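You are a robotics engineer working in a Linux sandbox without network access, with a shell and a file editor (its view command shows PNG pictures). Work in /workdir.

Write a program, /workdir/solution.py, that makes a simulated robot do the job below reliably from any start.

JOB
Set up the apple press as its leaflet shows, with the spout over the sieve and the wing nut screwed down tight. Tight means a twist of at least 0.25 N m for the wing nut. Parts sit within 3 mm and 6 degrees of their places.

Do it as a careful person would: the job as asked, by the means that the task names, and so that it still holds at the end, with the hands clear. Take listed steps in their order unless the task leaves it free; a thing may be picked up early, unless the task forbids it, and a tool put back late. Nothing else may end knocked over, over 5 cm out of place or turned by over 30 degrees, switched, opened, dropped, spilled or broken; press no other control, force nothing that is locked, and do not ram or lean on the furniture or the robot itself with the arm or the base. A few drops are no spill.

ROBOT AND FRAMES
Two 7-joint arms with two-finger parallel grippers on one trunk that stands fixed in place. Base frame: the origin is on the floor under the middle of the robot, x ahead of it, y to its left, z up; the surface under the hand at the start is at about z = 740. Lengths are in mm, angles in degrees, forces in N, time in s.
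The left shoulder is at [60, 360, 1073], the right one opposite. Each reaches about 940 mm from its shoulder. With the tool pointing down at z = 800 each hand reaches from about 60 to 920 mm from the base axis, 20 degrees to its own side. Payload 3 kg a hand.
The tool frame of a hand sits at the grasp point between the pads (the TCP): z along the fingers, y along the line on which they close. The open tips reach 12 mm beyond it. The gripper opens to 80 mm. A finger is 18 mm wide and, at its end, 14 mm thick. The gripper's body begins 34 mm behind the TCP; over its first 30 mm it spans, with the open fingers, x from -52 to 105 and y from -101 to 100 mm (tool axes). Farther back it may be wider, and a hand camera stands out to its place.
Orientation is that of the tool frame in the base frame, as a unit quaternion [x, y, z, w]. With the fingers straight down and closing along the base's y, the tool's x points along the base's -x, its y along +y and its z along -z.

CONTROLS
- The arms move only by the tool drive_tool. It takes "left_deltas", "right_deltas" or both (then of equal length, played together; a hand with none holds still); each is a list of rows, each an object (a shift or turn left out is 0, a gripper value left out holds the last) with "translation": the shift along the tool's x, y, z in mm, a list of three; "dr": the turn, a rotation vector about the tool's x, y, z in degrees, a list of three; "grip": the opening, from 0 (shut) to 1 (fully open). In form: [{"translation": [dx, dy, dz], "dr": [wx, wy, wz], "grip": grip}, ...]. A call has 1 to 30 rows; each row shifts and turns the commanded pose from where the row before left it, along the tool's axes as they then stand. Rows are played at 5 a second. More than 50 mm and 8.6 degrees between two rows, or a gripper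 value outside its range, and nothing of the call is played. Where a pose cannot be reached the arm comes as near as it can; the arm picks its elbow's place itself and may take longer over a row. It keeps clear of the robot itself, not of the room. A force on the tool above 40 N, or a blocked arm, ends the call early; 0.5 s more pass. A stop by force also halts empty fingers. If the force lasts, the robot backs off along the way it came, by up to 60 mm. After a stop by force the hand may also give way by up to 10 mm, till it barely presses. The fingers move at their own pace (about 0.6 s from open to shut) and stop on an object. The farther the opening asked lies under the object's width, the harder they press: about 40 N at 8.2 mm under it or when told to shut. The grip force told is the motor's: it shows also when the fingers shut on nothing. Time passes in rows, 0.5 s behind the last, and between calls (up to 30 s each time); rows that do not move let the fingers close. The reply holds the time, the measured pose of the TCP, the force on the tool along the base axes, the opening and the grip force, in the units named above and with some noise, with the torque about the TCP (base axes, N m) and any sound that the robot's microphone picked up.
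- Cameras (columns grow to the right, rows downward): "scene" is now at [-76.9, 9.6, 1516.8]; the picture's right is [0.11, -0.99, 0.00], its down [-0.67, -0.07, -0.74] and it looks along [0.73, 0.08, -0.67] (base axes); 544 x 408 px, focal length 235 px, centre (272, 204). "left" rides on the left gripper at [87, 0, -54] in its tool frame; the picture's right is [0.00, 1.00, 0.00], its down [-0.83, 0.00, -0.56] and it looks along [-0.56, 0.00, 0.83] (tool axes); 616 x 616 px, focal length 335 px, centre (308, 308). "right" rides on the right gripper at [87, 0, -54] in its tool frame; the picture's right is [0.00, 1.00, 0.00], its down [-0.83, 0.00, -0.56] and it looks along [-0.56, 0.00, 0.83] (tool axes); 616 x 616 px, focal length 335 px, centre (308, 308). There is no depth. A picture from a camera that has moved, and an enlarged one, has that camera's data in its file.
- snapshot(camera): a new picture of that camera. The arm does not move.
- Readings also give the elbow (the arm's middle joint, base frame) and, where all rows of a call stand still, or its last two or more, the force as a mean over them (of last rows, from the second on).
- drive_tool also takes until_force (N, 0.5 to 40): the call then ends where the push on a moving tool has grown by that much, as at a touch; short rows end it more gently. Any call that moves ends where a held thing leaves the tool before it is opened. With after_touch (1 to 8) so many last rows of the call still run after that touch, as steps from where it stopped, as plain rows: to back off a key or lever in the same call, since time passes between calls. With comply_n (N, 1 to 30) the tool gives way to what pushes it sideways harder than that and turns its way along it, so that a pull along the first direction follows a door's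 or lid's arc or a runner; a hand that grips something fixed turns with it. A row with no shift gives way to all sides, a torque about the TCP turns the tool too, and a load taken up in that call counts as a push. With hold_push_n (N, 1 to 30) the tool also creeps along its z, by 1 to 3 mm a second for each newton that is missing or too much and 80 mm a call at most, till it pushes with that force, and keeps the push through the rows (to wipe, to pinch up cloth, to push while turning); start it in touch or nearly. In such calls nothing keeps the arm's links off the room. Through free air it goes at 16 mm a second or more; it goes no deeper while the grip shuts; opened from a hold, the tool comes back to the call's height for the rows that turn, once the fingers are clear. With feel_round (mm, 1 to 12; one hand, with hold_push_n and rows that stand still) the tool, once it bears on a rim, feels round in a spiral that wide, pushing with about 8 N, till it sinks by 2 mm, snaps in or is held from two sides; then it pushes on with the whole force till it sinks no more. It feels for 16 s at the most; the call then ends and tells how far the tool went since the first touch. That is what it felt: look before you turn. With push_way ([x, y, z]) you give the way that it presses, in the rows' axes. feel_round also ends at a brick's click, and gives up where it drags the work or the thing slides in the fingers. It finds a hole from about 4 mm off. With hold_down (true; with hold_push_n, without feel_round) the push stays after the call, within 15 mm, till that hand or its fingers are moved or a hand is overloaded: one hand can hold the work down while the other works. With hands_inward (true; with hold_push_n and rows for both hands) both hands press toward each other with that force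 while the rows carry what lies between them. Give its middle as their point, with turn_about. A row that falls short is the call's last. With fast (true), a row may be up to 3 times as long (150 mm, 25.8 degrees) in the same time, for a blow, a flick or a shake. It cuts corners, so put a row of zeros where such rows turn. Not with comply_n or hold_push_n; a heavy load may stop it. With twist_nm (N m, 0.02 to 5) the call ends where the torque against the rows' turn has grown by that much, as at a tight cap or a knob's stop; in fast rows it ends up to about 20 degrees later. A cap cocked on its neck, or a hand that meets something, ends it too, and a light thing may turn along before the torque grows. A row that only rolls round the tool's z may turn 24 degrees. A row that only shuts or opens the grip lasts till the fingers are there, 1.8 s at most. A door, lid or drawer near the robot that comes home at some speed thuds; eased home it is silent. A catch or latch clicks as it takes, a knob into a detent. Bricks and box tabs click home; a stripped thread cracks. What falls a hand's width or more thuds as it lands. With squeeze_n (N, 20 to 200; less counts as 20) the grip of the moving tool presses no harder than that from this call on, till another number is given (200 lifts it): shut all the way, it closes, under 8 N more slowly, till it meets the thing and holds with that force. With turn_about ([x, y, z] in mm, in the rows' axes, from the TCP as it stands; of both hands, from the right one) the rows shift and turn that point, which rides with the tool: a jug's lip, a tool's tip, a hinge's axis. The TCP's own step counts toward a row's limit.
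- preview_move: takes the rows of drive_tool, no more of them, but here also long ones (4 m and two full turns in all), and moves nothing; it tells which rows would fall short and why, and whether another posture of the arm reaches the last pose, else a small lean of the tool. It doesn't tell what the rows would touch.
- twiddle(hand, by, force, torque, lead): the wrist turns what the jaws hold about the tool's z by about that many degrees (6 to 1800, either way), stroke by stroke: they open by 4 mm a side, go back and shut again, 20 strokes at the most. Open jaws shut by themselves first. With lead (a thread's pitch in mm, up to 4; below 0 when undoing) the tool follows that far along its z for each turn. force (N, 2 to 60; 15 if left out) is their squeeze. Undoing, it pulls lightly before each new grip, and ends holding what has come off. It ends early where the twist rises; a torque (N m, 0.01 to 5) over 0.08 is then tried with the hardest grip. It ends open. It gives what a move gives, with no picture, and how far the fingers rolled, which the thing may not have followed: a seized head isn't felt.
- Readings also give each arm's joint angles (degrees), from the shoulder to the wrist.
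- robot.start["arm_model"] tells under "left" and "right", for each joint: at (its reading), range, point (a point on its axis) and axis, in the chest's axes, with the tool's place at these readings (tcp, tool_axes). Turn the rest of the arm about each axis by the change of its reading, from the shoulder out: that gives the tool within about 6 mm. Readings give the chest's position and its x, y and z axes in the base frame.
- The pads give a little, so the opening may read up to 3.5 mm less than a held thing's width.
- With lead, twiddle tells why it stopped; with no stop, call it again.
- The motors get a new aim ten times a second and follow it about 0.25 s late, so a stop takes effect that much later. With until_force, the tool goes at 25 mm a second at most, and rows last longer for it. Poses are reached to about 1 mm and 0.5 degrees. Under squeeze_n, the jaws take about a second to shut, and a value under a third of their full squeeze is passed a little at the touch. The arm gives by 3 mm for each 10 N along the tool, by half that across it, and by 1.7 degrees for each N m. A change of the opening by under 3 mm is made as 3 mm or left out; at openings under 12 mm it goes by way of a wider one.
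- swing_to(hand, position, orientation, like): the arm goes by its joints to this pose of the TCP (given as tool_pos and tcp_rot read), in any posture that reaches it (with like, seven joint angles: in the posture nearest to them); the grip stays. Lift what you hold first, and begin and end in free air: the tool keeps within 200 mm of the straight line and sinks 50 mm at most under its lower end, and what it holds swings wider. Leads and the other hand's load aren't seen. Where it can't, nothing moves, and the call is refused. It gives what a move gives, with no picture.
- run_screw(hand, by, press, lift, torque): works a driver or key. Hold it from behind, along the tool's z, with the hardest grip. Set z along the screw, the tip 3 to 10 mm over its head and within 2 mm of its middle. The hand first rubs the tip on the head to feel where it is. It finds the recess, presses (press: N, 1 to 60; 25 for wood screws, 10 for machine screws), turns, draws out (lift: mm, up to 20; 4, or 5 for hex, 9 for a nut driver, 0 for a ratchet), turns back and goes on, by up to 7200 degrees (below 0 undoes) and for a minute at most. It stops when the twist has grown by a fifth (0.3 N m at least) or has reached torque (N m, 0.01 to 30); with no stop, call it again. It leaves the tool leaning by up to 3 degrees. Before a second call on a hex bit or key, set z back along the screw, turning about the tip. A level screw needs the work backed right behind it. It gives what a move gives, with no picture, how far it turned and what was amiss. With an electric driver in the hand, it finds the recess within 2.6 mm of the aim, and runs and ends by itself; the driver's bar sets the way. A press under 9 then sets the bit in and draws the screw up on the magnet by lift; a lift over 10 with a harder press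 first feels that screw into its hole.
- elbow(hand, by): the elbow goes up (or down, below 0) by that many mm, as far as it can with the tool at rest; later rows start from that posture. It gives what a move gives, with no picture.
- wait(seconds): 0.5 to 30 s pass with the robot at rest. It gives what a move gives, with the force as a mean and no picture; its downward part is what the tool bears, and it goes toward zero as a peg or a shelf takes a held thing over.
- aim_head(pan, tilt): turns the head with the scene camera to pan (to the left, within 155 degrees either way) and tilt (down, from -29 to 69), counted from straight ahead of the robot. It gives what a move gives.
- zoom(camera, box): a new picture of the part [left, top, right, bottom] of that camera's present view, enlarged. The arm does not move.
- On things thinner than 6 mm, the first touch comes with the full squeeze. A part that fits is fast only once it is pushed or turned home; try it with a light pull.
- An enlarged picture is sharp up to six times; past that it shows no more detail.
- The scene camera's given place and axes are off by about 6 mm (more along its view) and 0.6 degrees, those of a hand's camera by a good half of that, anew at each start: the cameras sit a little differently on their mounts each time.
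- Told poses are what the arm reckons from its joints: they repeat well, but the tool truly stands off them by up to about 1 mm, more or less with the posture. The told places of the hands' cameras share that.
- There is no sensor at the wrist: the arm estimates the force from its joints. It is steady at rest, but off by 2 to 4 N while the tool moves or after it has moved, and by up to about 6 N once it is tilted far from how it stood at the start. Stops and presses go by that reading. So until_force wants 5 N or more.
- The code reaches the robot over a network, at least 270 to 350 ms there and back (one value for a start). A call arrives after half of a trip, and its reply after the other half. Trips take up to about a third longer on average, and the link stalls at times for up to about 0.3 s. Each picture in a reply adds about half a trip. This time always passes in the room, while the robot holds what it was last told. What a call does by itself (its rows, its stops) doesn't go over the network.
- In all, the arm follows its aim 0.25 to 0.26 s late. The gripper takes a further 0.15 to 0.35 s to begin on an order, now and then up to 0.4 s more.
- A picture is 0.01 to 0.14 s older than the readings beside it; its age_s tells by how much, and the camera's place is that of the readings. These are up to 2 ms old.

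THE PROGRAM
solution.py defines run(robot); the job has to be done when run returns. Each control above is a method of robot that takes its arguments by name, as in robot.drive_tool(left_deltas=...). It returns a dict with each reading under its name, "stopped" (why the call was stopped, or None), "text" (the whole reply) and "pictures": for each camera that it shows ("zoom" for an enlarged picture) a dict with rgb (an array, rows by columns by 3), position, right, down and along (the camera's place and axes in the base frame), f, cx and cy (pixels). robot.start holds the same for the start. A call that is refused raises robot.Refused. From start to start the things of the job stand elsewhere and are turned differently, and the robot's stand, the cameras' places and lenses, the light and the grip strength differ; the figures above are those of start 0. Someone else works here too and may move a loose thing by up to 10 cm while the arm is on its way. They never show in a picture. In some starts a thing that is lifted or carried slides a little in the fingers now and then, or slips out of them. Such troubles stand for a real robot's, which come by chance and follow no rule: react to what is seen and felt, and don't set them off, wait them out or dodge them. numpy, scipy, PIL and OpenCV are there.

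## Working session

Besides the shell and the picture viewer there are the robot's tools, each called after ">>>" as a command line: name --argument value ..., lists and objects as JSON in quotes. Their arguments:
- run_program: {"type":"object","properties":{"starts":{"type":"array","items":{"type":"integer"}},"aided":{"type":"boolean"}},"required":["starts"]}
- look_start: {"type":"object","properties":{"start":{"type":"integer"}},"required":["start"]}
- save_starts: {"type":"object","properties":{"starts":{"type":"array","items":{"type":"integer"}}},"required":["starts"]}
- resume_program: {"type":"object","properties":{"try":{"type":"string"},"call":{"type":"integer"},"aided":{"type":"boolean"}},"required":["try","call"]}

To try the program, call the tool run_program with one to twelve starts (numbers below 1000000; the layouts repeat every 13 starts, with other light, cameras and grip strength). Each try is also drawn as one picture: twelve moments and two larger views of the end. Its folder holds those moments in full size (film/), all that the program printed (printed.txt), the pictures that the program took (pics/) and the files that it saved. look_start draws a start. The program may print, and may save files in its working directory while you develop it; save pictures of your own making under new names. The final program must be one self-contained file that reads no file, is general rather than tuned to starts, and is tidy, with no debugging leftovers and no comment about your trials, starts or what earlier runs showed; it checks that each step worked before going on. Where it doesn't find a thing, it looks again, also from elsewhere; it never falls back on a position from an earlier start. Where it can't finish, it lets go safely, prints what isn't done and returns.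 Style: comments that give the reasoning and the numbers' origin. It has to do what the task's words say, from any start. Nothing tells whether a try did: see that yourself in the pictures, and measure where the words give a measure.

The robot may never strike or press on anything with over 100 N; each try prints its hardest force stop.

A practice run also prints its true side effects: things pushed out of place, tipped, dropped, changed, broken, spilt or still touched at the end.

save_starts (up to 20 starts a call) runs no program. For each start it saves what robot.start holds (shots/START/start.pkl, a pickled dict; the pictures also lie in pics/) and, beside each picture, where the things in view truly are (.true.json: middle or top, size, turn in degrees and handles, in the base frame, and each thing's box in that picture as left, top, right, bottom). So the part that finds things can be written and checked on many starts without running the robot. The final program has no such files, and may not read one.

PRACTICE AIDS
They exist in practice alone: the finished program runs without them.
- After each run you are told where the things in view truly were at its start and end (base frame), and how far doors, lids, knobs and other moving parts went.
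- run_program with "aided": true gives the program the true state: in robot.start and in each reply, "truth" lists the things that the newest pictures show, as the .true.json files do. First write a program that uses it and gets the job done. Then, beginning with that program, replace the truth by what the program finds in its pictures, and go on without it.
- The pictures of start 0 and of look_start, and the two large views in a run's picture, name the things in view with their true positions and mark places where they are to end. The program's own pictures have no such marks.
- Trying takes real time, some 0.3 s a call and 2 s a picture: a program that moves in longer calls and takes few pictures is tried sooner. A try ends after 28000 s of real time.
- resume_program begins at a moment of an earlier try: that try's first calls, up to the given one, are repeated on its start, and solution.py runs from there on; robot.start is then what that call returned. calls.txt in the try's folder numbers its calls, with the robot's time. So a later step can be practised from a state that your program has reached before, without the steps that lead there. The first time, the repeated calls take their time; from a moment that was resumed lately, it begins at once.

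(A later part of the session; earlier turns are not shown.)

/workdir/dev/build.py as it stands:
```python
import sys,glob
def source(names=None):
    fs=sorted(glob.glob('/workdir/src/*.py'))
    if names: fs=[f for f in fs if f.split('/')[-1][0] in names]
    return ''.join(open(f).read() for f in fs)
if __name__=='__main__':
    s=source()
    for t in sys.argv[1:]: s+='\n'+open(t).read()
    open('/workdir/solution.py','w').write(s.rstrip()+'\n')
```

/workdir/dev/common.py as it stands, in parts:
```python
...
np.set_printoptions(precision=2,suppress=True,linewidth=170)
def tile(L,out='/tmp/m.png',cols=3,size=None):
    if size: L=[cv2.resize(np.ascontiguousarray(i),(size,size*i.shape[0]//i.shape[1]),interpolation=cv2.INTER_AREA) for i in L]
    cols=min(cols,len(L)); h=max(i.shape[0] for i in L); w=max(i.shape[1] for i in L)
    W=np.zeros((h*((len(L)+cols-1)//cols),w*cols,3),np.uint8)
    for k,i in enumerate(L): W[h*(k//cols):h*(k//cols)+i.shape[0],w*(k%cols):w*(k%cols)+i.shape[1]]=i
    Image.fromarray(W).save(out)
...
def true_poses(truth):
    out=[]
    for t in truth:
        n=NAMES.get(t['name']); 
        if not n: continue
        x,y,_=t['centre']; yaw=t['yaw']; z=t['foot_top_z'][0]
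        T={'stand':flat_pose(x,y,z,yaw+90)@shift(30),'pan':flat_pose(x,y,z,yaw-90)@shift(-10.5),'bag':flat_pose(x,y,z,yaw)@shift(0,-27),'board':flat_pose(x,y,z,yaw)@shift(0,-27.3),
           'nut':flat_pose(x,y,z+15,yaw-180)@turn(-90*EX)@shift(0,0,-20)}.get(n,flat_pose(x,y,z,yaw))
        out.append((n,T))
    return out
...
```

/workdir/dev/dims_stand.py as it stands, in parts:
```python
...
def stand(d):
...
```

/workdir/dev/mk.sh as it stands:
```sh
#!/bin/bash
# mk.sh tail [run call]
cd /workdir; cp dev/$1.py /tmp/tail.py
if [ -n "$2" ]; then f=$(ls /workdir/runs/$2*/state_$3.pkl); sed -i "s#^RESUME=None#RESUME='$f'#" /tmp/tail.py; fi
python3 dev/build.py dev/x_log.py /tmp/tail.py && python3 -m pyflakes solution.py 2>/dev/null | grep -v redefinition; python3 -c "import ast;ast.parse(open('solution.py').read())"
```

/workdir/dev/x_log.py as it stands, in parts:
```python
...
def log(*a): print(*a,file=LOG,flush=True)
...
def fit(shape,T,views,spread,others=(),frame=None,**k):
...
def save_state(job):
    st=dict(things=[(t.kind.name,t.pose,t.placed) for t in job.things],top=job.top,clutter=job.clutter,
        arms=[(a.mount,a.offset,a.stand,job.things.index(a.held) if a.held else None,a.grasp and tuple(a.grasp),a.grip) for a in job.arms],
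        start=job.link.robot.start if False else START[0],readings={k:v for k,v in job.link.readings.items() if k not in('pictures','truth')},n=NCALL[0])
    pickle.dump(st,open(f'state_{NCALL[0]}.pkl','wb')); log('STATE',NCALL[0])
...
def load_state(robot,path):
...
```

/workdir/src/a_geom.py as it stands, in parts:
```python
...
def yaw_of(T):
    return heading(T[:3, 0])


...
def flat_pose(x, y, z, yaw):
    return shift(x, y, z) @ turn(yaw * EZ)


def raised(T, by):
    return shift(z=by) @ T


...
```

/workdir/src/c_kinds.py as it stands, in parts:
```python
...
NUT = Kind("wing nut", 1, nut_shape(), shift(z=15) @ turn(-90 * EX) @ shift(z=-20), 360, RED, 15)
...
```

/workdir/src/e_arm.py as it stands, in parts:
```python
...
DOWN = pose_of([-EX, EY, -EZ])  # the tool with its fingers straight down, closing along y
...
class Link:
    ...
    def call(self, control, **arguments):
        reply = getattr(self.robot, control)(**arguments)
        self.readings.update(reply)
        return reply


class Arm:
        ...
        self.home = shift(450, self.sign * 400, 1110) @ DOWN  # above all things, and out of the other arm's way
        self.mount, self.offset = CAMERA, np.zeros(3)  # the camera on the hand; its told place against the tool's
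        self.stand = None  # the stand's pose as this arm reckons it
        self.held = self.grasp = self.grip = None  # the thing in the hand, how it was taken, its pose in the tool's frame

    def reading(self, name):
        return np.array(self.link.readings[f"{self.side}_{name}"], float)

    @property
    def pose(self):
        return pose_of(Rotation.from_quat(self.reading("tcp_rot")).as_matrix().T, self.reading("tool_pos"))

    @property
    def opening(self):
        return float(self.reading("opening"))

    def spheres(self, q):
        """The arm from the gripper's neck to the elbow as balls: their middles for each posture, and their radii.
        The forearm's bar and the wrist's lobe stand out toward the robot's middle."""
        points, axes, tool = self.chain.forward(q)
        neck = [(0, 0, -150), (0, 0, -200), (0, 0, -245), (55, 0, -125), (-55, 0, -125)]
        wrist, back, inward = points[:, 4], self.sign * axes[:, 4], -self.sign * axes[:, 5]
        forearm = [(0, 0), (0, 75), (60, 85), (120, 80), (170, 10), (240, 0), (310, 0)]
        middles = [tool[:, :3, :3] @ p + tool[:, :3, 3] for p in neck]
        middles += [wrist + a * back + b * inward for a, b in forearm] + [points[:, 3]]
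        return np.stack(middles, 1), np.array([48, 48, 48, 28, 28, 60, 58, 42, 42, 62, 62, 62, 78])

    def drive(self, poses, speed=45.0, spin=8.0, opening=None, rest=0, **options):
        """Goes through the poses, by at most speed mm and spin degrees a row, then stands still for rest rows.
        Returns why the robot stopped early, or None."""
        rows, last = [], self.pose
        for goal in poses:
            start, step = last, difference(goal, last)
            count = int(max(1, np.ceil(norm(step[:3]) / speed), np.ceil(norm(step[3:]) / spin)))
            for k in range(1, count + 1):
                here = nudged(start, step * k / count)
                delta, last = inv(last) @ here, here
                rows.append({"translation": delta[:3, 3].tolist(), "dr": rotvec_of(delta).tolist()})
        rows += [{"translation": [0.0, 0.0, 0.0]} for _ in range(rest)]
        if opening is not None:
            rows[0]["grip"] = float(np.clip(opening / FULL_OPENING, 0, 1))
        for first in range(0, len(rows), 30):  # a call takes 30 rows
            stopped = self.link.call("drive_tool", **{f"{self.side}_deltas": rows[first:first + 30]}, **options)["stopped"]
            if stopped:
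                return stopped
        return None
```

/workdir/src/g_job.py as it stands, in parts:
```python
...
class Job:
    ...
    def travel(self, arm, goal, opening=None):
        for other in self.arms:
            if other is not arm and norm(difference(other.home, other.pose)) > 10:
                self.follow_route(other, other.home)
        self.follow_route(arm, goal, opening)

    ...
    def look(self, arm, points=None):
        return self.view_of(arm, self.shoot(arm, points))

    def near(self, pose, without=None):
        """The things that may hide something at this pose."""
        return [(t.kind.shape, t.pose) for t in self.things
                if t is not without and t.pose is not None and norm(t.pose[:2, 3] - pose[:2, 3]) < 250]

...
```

```bash
cd /workdir && python3 - <<'EOF'
p='src/e_arm.py'; s=open(p).read()
s=s.replace('''        rows += [{"translation": [0.0, 0.0, 0.0]} for _ in range(rest)]
        if opening is not None:
''','''        return self.play(rows, opening, rest, **options)

    def roll(self, angle, spin=24.0, **options):
        """Turns the hand about its own z: clockwise, seen from above."""
        count = int(abs(angle) / spin) + 1
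        return self.play([{"dr": [0.0, 0.0, angle / count]} for _ in range(count)], **options)

    def play(self, rows, opening=None, rest=0, **options):
        rows = rows + [{"translation": [0.0, 0.0, 0.0]} for _ in range(rest)]
        if opening is not None:
''')
s=s.replace('''    def spheres(self''','''    @property
    def free_roll(self):
        """How far the last joint lets the hand turn clockwise and back, with 14 degrees to spare."""
        q7 = self.reading("joint angles")[6]
        room = self.chain.high[6] - q7 - 14, q7 - self.chain.low[6] - 14
        return room if self.chain.axes[6] @ self.chain.tool[:3, 2] > 0 else room[::-1]

    def spheres(self''')
open(p,'w').write(s)
EOF
cat > dev/x_nut.py <<'EOF'
RESUME=None
def tr(job,name='wing nut'):
    for t in job.link.readings.get('truth',[]):
        if t['name']==name: log('!! truth',{k:v for k,v in t.items() if k not in('box','name','size')})
def run(robot):
    job=load_state(robot,RESUME)
    try:
        arm=job.arms[0]; nut=[t for t in job.things if t.kind is NUT][0]
        job.travel(arm,raised(flat_pose(*nut.pose[:3,3],yaw_of(nut.pose)),62)@DOWN,42)
        for i in range(16):
            P=flat_pose(*arm.stand[:2,3],nut.pose[2,3],yaw_of(arm.pose@DOWN))
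            nut.pose,sh=fit(NUT.shape,P,[job.look(arm)],(.4,.4,1.5,.2,.2,8),job.near(P,nut),windows=(5,3,1.5,1,.7)); tr(job)
            P=flat_pose(*arm.stand[:2,3],nut.pose[2,3],yaw_of(arm.pose@DOWN))
            if nut.pose[2,3]<989: save_state(job)
            arm.drive([raised(P,26)@DOWN],until_force=7)
            stopped=arm.roll(arm.free_roll[0],8 if nut.pose[2,3]<989.5 else 24,twist_nm=0.25)
            if stopped:
                log('!!',stopped); job.look(arm); tr(job); save_state(job)
                for k in range(14):
                    job.link.call('wait',seconds=1); log('!! yaw',round(yaw_of(arm.pose@DOWN),1),arm.reading('ft_torque'))
                    if k%3==0: job.look(arm); tr(job); tr(job,'pressure plate')
                    arm.roll(5,2)
                break
            arm.roll(-50)
            arm.drive([raised(arm.pose,36)]); arm.roll(-180)
        arm.roll(-30); job.link.call('wait',seconds=1); log('!! yaw',round(yaw_of(arm.pose@DOWN),1),arm.reading('ft_torque')); arm.drive([raised(arm.pose,60)])
    except Exception:
        log(traceback.format_exc()); print(traceback.format_exc()[-300:])
EOF
dev/mk.sh x_nut 016 298
```

```text
(no output)
```

>>> resume_program --try "016_start2" --call 298 --aided true

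```text
start 2: the program ran to its end; ended at 845 s after 95 calls; force stops 0; side effects: none; picture: runs/019_start2/film.png
truly, at the start (base frame, mm): press stand middle [594.0, 8.0, 873.0], turned -92.0 degrees; juice beaker middle [496.0, 167.0, 765.0], turned -99.0 degrees; juice sieve middle [535.0, 293.0, 753.0], turned -80.0 degrees; drip pan middle [678.0, 230.0, 751.0], turned -91.0 degrees; slatted cage middle [747.0, -192.0, 780.0], turned -64.0 degrees; apple pulp bag middle [674.0, 384.0, 776.0], turned -72.0 degrees; half-moon board middle [747.0, -500.0, 756.0], turned 62.0 degrees; apple pulp bag middle [823.0, 362.0, 776.0], turned -76.0 degrees; half-moon board middle [681.0, -343.0, 756.0], turned -164.0 degrees; pressing block middle [552.0, -148.0, 750.0], turned 180.0 degrees; pressing block middle [510.0, -394.0, 750.0], turned -27.0 degrees; pressing block middle [522.0, -237.0, 750.0], turned 51.0 degrees; pressing block middle [553.0, -316.0, 750.0], turned 6.0 degrees; pressure plate middle [556.0, -522.0, 750.0], turned 84.0 degrees; wing nut middle [513.0, 447.0, 755.0], turned 115.0 degrees
truly, at the end (base frame, mm): press stand middle [594.0, 8.0, 873.0], turned -92.0 degrees; juice beaker middle [521.0, 10.0, 783.0], turned -115.0 degrees; juice sieve middle [521.0, 10.0, 803.0], turned 174.0 degrees; drip pan middle [613.0, 8.0, 831.0], turned -91.0 degrees; slatted cage middle [624.0, 7.0, 863.0], turned -56.0 degrees; apple pulp bag middle [597.0, 7.0, 859.0], turned 89.0 degrees; half-moon board middle [597.0, 8.0, 911.0], turned 88.0 degrees; apple pulp bag middle [651.0, 7.0, 859.0], turned -91.0 degrees; half-moon board middle [652.0, 7.0, 911.0], turned -91.0 degrees; pressing block middle [600.0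, 8.0, 957.0], turned -92.0 degrees; pressing block middle [624.0, -16.0, 937.0], turned 178.0 degrees; pressing block middle [647.0, 6.0, 957.0], turned 89.0 degrees; pressing block middle [625.0, 30.0, 937.0], turned 178.0 degrees; pressure plate middle [624.0, 7.0, 977.0], turned 128.0 degrees; wing nut middle [624.0, 8.0, 1009.0], turned 128.0 degrees
```

```bash
cd /workdir; python3 dev/lg.py 019 0 999 3 | grep -E "truth|twist|fit|yaw|!!" | sed "s/'centre': //; s/,'tilt': 0//; s/'foot_top_z'//; s/p=.*M=/M=/" | cut -c1-130 | tail -62; grep -i -E "crack|sound" runs/019_start2/log.txt | head; ls runs/019_start2/state*
```

```text
 300 fit nut share=0.91 d=[ 0.18 -0.23 -1.07 -0.02 0.03 -0.13] at=[624.2 7.33 995.38] yaw=-76.9 tilt=0.0
300 !! truth {[624.0,8.0,1017.0],'yaw': 103.0,: [997.0,1037.0]}
 302 t=686 l n=7 {'twist_nm': 0.25} M=[-0.17,0.15,-0.02] o=42.9 g=0.0 q7=-188.2
 306 fit nut share=0.82 d=[ 0.11 0.08 -0.21 -0.03 0.06 5.55] at=[624.14 7.64 995.17] yaw=4.6 tilt=0.1
306 !! truth {[624.0,8.0,1016.0],'yaw': 5.0,: [996.0,1036.0]}
 308 t=696 l n=10 {'twist_nm': 0.25} M=[-0.03,0.26,0.17] o=42.9 g=0.1 q7=-185.3
 312 fit nut share=0.79 d=[ 0.1 0.14 -0.67 0.02 0.01 6.22] at=[624.12 7.7 994.5 ] yaw=7.1 tilt=0.0
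312 !! truth {[624.0,8.0,1015.0],'yaw': -173.0,: [995.0,1035.0]}
 314 t=707 l n=10 {'twist_nm': 0.25} M=[-0.21,-0.11,0.13] o=43.1 g=0.5 q7=-184.6
 318 fit nut share=0.81 d=[ 0.2 -0.13 -0.98 0. 0.01 4.97] at=[624.23 7.43 993.52] yaw=5.9 tilt=0.0
318 !! truth {[624.0,8.0,1015.0],'yaw': 6.0,: [995.0,1035.0]}
 320 t=718 l n=10 {'twist_nm': 0.25} M=[-0.02,0.17,0.28] o=43.2 g=0.2 q7=-184.8
 324 fit nut share=0.84 d=[ 0.19 0.12 -0.94 -0.05 0.04 5.56] at=[624.21 7.68 992.58] yaw=5.7 tilt=0.1
324 !! truth {[624.0,8.0,1014.0],'yaw': -174.0,: [994.0,1034.0]}
 326 t=729 l n=10 {'twist_nm': 0.25} M=[-0.08,-0.12,0.13] o=43.0 g=0.3 q7=-184.2
 330 fit nut share=0.80 d=[ 0.15 0.19 -0.51 0.06 0.05 5.9 ] at=[624.18 7.75 992.08] yaw=5.9 tilt=0.1
330 !! truth {[624.0,8.0,1013.0],'yaw': 7.0,: [993.0,1033.0]}
 332 t=739 l n=10 {'twist_nm': 0.25} M=[-0.15,0.0,0.12] o=43.0 g=0.0 q7=-183.5
 336 fit nut share=0.85 d=[ 0.08 -0.17 -0.77 0.03 0.05 5.52] at=[624.11 7.39 991.31] yaw=5.3 tilt=0.1
336 !! truth {[624.0,8.0,1012.0],'yaw': -174.0,: [992.0,1032.0]}
 338 t=752 l n=10 {'twist_nm': 0.25} M=[-0.18,0.38,0.19] o=43.0 g=0.5 q7=-182.7
 342 fit nut share=0.75 d=[-0. 0.07 -1.15 0.07 0.08 5.77] at=[624.02 7.63 990.16] yaw=5.3 tilt=0.1
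342 !! truth {[624.0,8.0,1011.0],'yaw': 6.0,: [991.0,1031.0]}
 344 t=763 l n=10 {'twist_nm': 0.25} M=[-0.03,0.06,0.04] o=43.0 g=0.1 q7=-183.1
 348 fit nut share=0.78 d=[ 0.1 -0.06 -0.39 -0.03 0.1 5.85] at=[624.13 7.5 989.76] yaw=3.9 tilt=0.1
348 !! truth {[624.0,8.0,1010.0],'yaw': -175.0,: [990.0,1030.0]}
 350 t=774 l n=10 {'twist_nm': 0.25} M=[-0.13,0.24,-0.11] o=42.9 g=0.0 q7=-181.9
 354 fit nut share=0.82 d=[ 0.04 0.08 -1.22 -0. -0. 4.67] at=[624.06 7.65 988.54] yaw=3.0 tilt=0.0
354 !! truth {[624.0,8.0,1010.0],'yaw': 3.0,: [990.0,1030.0]}
 356 t=790 l n=29 {'twist_nm': 0.25} M=[0.0,0.1,0.1] o=42.9 g=0.1 q7=-179.9 STOP29 the torque grew by th 
356 !! stopped in row 29 (left hand): the torque grew by the amount asked; the commanded pose is now the measured one
357 !! truth {[624.0,8.0,1009.0],'yaw': -176.0,: [989.0,1029.0]}
358 !! yaw 129.0 [0.01 0.09 0.1 ]
359 !! truth {[624.0,8.0,1009.0],'yaw': -176.0,: [989.0,1029.0]}
359 !! truth {[624.0,7.0,977.0],'yaw': 128.0,: [967.0,987.0]}
361 !! yaw 124.3 [0.04 0.06 0.07]
363 !! yaw 119.0 [ 0.09 -0.03 0.12]
365 !! yaw 114.1 [-0.15 0.22 0.06]
366 !! truth {[624.0,8.0,1009.0],'yaw': 171.0,: [989.0,1029.0]}
366 !! truth {[624.0,7.0,977.0],'yaw': 128.0,: [967.0,987.0]}
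368 !! yaw 109.2 [-0.16 0.07 -0.05]
370 !! yaw 104.4 [-0.09 -0.11 0.02]
372 !! yaw 99.2 [-0.35 0.02 0.03]
373 !! truth {[624.0,8.0,1009.0],'yaw': 155.0,: [989.0,1029.0]}
373 !! truth {[624.0,7.0,977.0],'yaw': 128.0,: [967.0,987.0]}
375 !! yaw 94.2 [-0.14 0.02 0.08]
377 !! yaw 89.1 [-0.13 0.25 0.18]
379 !! yaw 84.2 [-0.13 0.1 -0.03]
380 !! truth {[624.0,8.0,1009.0],'yaw': 138.0,: [989.0,1029.0]}
380 !! truth {[624.0,7.0,977.0],'yaw': 128.0,: [967.0,987.0]}
382 !! yaw 82.6 [ 0.01 -0.04 0.02]
384 !! yaw 82.6 [ 0. -0.04 0.02]
386 !! yaw 82.6 [ 0. -0.04 0.02]
387 !! truth {[624.0,8.0,1009.0],'yaw': 128.0,: [989.0,1029.0]}
387 !! truth {[624.0,7.0,977.0],'yaw': 128.0,: [967.0,987.0]}
389 !! yaw 82.6 [ 0. -0.03 0.02]
392 !! yaw 112.4 [-0.05 0.06 0.08]
runs/019_start2/state_354.pkl
runs/019_start2/state_357.pkl
```

```bash
cd /workdir && cat > dev/x_nut.py <<'EOF'
RESUME=None
def tr(job,name='wing nut'):
    for t in job.link.readings.get('truth',[]):
        if t['name']==name: log('!! truth',{k:v for k,v in t.items() if k not in('box','name','size')})
def run(robot):
    job=load_state(robot,RESUME)
    try:
        arm=job.arms[0]; nut=[t for t in job.things if t.kind is NUT][0]
        for i in range(6):
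            arm.roll(-50)
            arm.drive([raised(arm.pose,36)]); arm.roll(-180)
            P=flat_pose(*arm.stand[:2,3],nut.pose[2,3],yaw_of(arm.pose@DOWN))
            nut.pose,sh=fit(NUT.shape,P,[job.look(arm)],(.4,.4,1.5,.2,.2,8),job.near(P,nut),windows=(5,3,1.5,1,.7)); tr(job)
            P=flat_pose(*arm.stand[:2,3],nut.pose[2,3],yaw_of(arm.pose@DOWN))
            arm.drive([raised(P,26)@DOWN],until_force=7)
            save_state(job)
            stopped=arm.roll(arm.free_roll[0]-20,8,twist_nm=0.42)
            if stopped:
                log('!!',stopped); job.look(arm); tr(job); save_state(job)
                for k in range(16):
                    job.link.call('wait',seconds=1); log('!! yaw',round(yaw_of(arm.pose@DOWN),1),arm.reading('ft_torque'),[l for l in job.link.readings['text'].split('\n') if 'ound' in l or 'crack' in l])
                    if k%3==0: job.look(arm); tr(job); tr(job,'pressure plate')
                    arm.roll(3,2)
                break
        arm.roll(-30); job.link.call('wait',seconds=1); log('!! yaw',round(yaw_of(arm.pose@DOWN),1),arm.reading('ft_torque')); arm.drive([raised(arm.pose,60)])
    except Exception:
        log(traceback.format_exc()); print(traceback.format_exc()[-300:])
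EOF
dev/mk.sh x_nut 019 357
```

```text
(no output)
```

>>> resume_program --try "019_start2" --call 357 --aided true

```text
start 2: the program ran to its end; ended at 894 s after 60 calls; force stops 0; side effects: none; picture: runs/020_start2/film.png
truly, at the start (base frame, mm): press stand middle [594.0, 8.0, 873.0], turned -92.0 degrees; juice beaker middle [496.0, 167.0, 765.0], turned -99.0 degrees; juice sieve middle [535.0, 293.0, 753.0], turned -80.0 degrees; drip pan middle [678.0, 230.0, 751.0], turned -91.0 degrees; slatted cage middle [747.0, -192.0, 780.0], turned -64.0 degrees; apple pulp bag middle [674.0, 384.0, 776.0], turned -72.0 degrees; half-moon board middle [747.0, -500.0, 756.0], turned 62.0 degrees; apple pulp bag middle [823.0, 362.0, 776.0], turned -76.0 degrees; half-moon board middle [681.0, -343.0, 756.0], turned -164.0 degrees; pressing block middle [552.0, -148.0, 750.0], turned 180.0 degrees; pressing block middle [510.0, -394.0, 750.0], turned -27.0 degrees; pressing block middle [522.0, -237.0, 750.0], turned 51.0 degrees; pressing block middle [553.0, -316.0, 750.0], turned 6.0 degrees; pressure plate middle [556.0, -522.0, 750.0], turned 84.0 degrees; wing nut middle [513.0, 447.0, 755.0], turned 115.0 degrees
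truly, at the end (base frame, mm): press stand middle [594.0, 8.0, 873.0], turned -92.0 degrees; juice beaker middle [521.0, 10.0, 783.0], turned -115.0 degrees; juice sieve middle [521.0, 10.0, 803.0], turned 174.0 degrees; drip pan middle [613.0, 8.0, 831.0], turned -91.0 degrees; slatted cage middle [624.0, 7.0, 863.0], turned -56.0 degrees; apple pulp bag middle [597.0, 7.0, 859.0], turned 89.0 degrees; half-moon board middle [596.0, 8.0, 911.0], turned 88.0 degrees; apple pulp bag middle [651.0, 7.0, 859.0], turned -91.0 degrees; half-moon board middle [651.0, 7.0, 911.0], turned -91.0 degrees; pressing block middle [599.0, 8.0, 957.0], turned -90.0 degrees; pressing block middle [624.0, -15.0, 937.0], turned 180.0 degrees; pressing block middle [646.0, 8.0, 957.0], turned 90.0 degrees; pressing block middle [625.0, 31.0, 937.0], turned 179.0 degrees; pressure plate middle [623.0, 8.0, 977.0], turned 129.0 degrees; wing nut middle [624.0, 8.0, 1007.0], turned 50.0 degrees
```

```bash
cd /workdir; python3 dev/lg.py 020 0 999 3 | grep -E "truth|twist|fit|yaw|!!|STOP" | sed "s/'centre': //; s/,'tilt': 0//; s/'foot_top_z'//; s/p=.*M=/M=/" | cut -c1-130 | tail -62; ls runs/020_start2/state*
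```

```text
 361 fit nut share=0.80 d=[-0.02 -0.13 -0.74 -0.11 -0.01 3.85] at=[624. 7.43 987.81] yaw=3.5 tilt=0.1
361 !! truth {[624.0,8.0,1009.0],'yaw': -176.0,: [989.0,1029.0]}
 363 t=808 l n=27 {'twist_nm': 0.42} M=[-0.09,0.13,0.09] o=43.0 g=0.5 q7=-163.0
 367 fit nut share=0.70 d=[ 0. -0.04 -0.67 -0.08 0. 6.39] at=[624.03 7.52 987.14] yaw=23.4 tilt=0.1
367 !! truth {[624.0,8.0,1008.0],'yaw': 24.0,: [988.0,1028.0]}
 369 t=823 l n=29 {'twist_nm': 0.42} M=[-0.06,-0.16,0.02] o=43.0 g=0.0 q7=-161.5
 373 fit nut share=0.83 d=[-0.39 0.19 -0.8 0.04 -0.03 7.07] at=[623.63 7.75 986.34] yaw=24.8 tilt=0.0
373 !! truth {[624.0,8.0,1007.0],'yaw': -155.0,: [987.0,1027.0]}
 375 t=836 l n=29 {'twist_nm': 0.42} M=[-0.12,-0.03,-0.04] o=42.9 g=0.1 q7=-97.2 STOP22 the torque grew by th 
375 !! stopped in row 22 (left hand): the torque grew by the amount asked; the commanded pose is now the measured one
376 !! truth {[624.0,8.0,1007.0],'yaw': 89.0,: [987.0,1027.0]}
377 !! yaw -144.7 [ 0.01 -0.06 0.01] []
378 !! truth {[624.0,8.0,1007.0],'yaw': 89.0,: [987.0,1027.0]}
378 !! truth {[624.0,7.0,977.0],'yaw': 128.0,: [966.0,987.0]}
380 !! yaw -147.6 [-0.08 0. -0.13] []
382 !! yaw -149.9 [-0.1 -0.02 0.4 ] []
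384 !! yaw -152.3 [0.16 0.11 0.81] []
385 !! truth {[624.0,8.0,1007.0],'yaw': 86.0,: [987.0,1027.0]}
385 !! truth {[624.0,7.0,977.0],'yaw': 128.0,: [966.0,987.0]}
387 !! yaw -155.2 [0.23 0.22 0.88] []
389 !! yaw -158.3 [-0.37 0.34 1.12] []
391 !! yaw -161.0 [ 0.06 -0.15 0.92] []
392 !! truth {[624.0,8.0,1007.0],'yaw': 77.0,: [987.0,1027.0]}
392 !! truth {[623.0,8.0,977.0],'yaw': 129.0,: [966.0,987.0]}
394 !! yaw -164.1 [-0.42 0.24 0.88] []
396 !! yaw -166.8 [-0.19 0.11 0.86] []
398 !! yaw -169.9 [-0.42 0.19 0.88] []
399 !! truth {[624.0,8.0,1007.0],'yaw': 69.0,: [987.0,1027.0]}
399 !! truth {[623.0,8.0,977.0],'yaw': 130.0,: [966.0,987.0]}
401 !! yaw -172.9 [0.42 0.09 1.22] []
403 !! yaw -175.6 [-0.32 0.47 1.11] []
405 !! yaw -178.6 [ 0.11 -0.16 1.36] []
406 !! truth {[624.0,8.0,1007.0],'yaw': 60.0,: [987.0,1027.0]}
406 !! truth {[623.0,8.0,977.0],'yaw': 130.0,: [966.0,987.0]}
408 !! yaw 178.7 [-0.02 0.05 1.53] []
410 !! yaw 175.5 [-0.51 0.03 1.43] []
412 !! yaw 173.0 [-0.76 0.28 1.67] []
413 !! truth {[624.0,8.0,1007.0],'yaw': 52.0,: [986.0,1027.0]}
413 !! truth {[623.0,8.0,977.0],'yaw': 129.0,: [966.0,987.0]}
416 !! yaw -162.6 [-0.11 0.36 0.04]
runs/020_start2/state_362.pkl
runs/020_start2/state_368.pkl
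runs/020_start2/state_374.pkl
runs/020_start2/state_376.pkl
```

```bash
cd /workdir && cat > dev/crop.py <<'EOF'
import sys,cv2,numpy as np
from PIL import Image
# crop.py size file...  : crops each overlay to its marks
size=int(sys.argv[1]); out=[]
for f in sys.argv[2:]:
    im=np.array(Image.open(f)).astype(int); m=((im[...,1]>200)&(im[...,2]>200)&(im[...,0]<110))|((im[...,0]>200)&(im[...,2]>200)&(im[...,1]<90))
    p=np.argwhere(m)
    if len(p)<3: p=np.array([[0,0],[615,615]])
    lo,hi=np.percentile(p,0.5,0),np.percentile(p,99.5,0); c=(lo+hi)/2; h=min((hi-lo).max()/2+25,308); c=np.clip(c,h,616-h)
    a=np.array(Image.open(f).crop((c[1]-h,c[0]-h,c[1]+h,c[0]+h)).resize((size,size),Image.BICUBIC)); cv2.putText(a,f.split('/')[-1][:-4],(3,14),0,.5,(255,255,0)); out.append(a)
cols=min(len(out),1600//size); out+=[np.zeros_like(out[0])]*(-len(out)%cols)
Image.fromarray(np.vstack([np.hstack(out[k:k+cols]) for k in range(0,len(out),cols)])).save('/tmp/m.png')
EOF
python3 dev/crop.py 530 runs/013_start2/fits/00{80,95}_pan.jpg runs/014_start2/fits/{0152,0167,0177}_board.jpg runs/014_start2/fits/0264_plate.jpg
```

```text
(no output)
```

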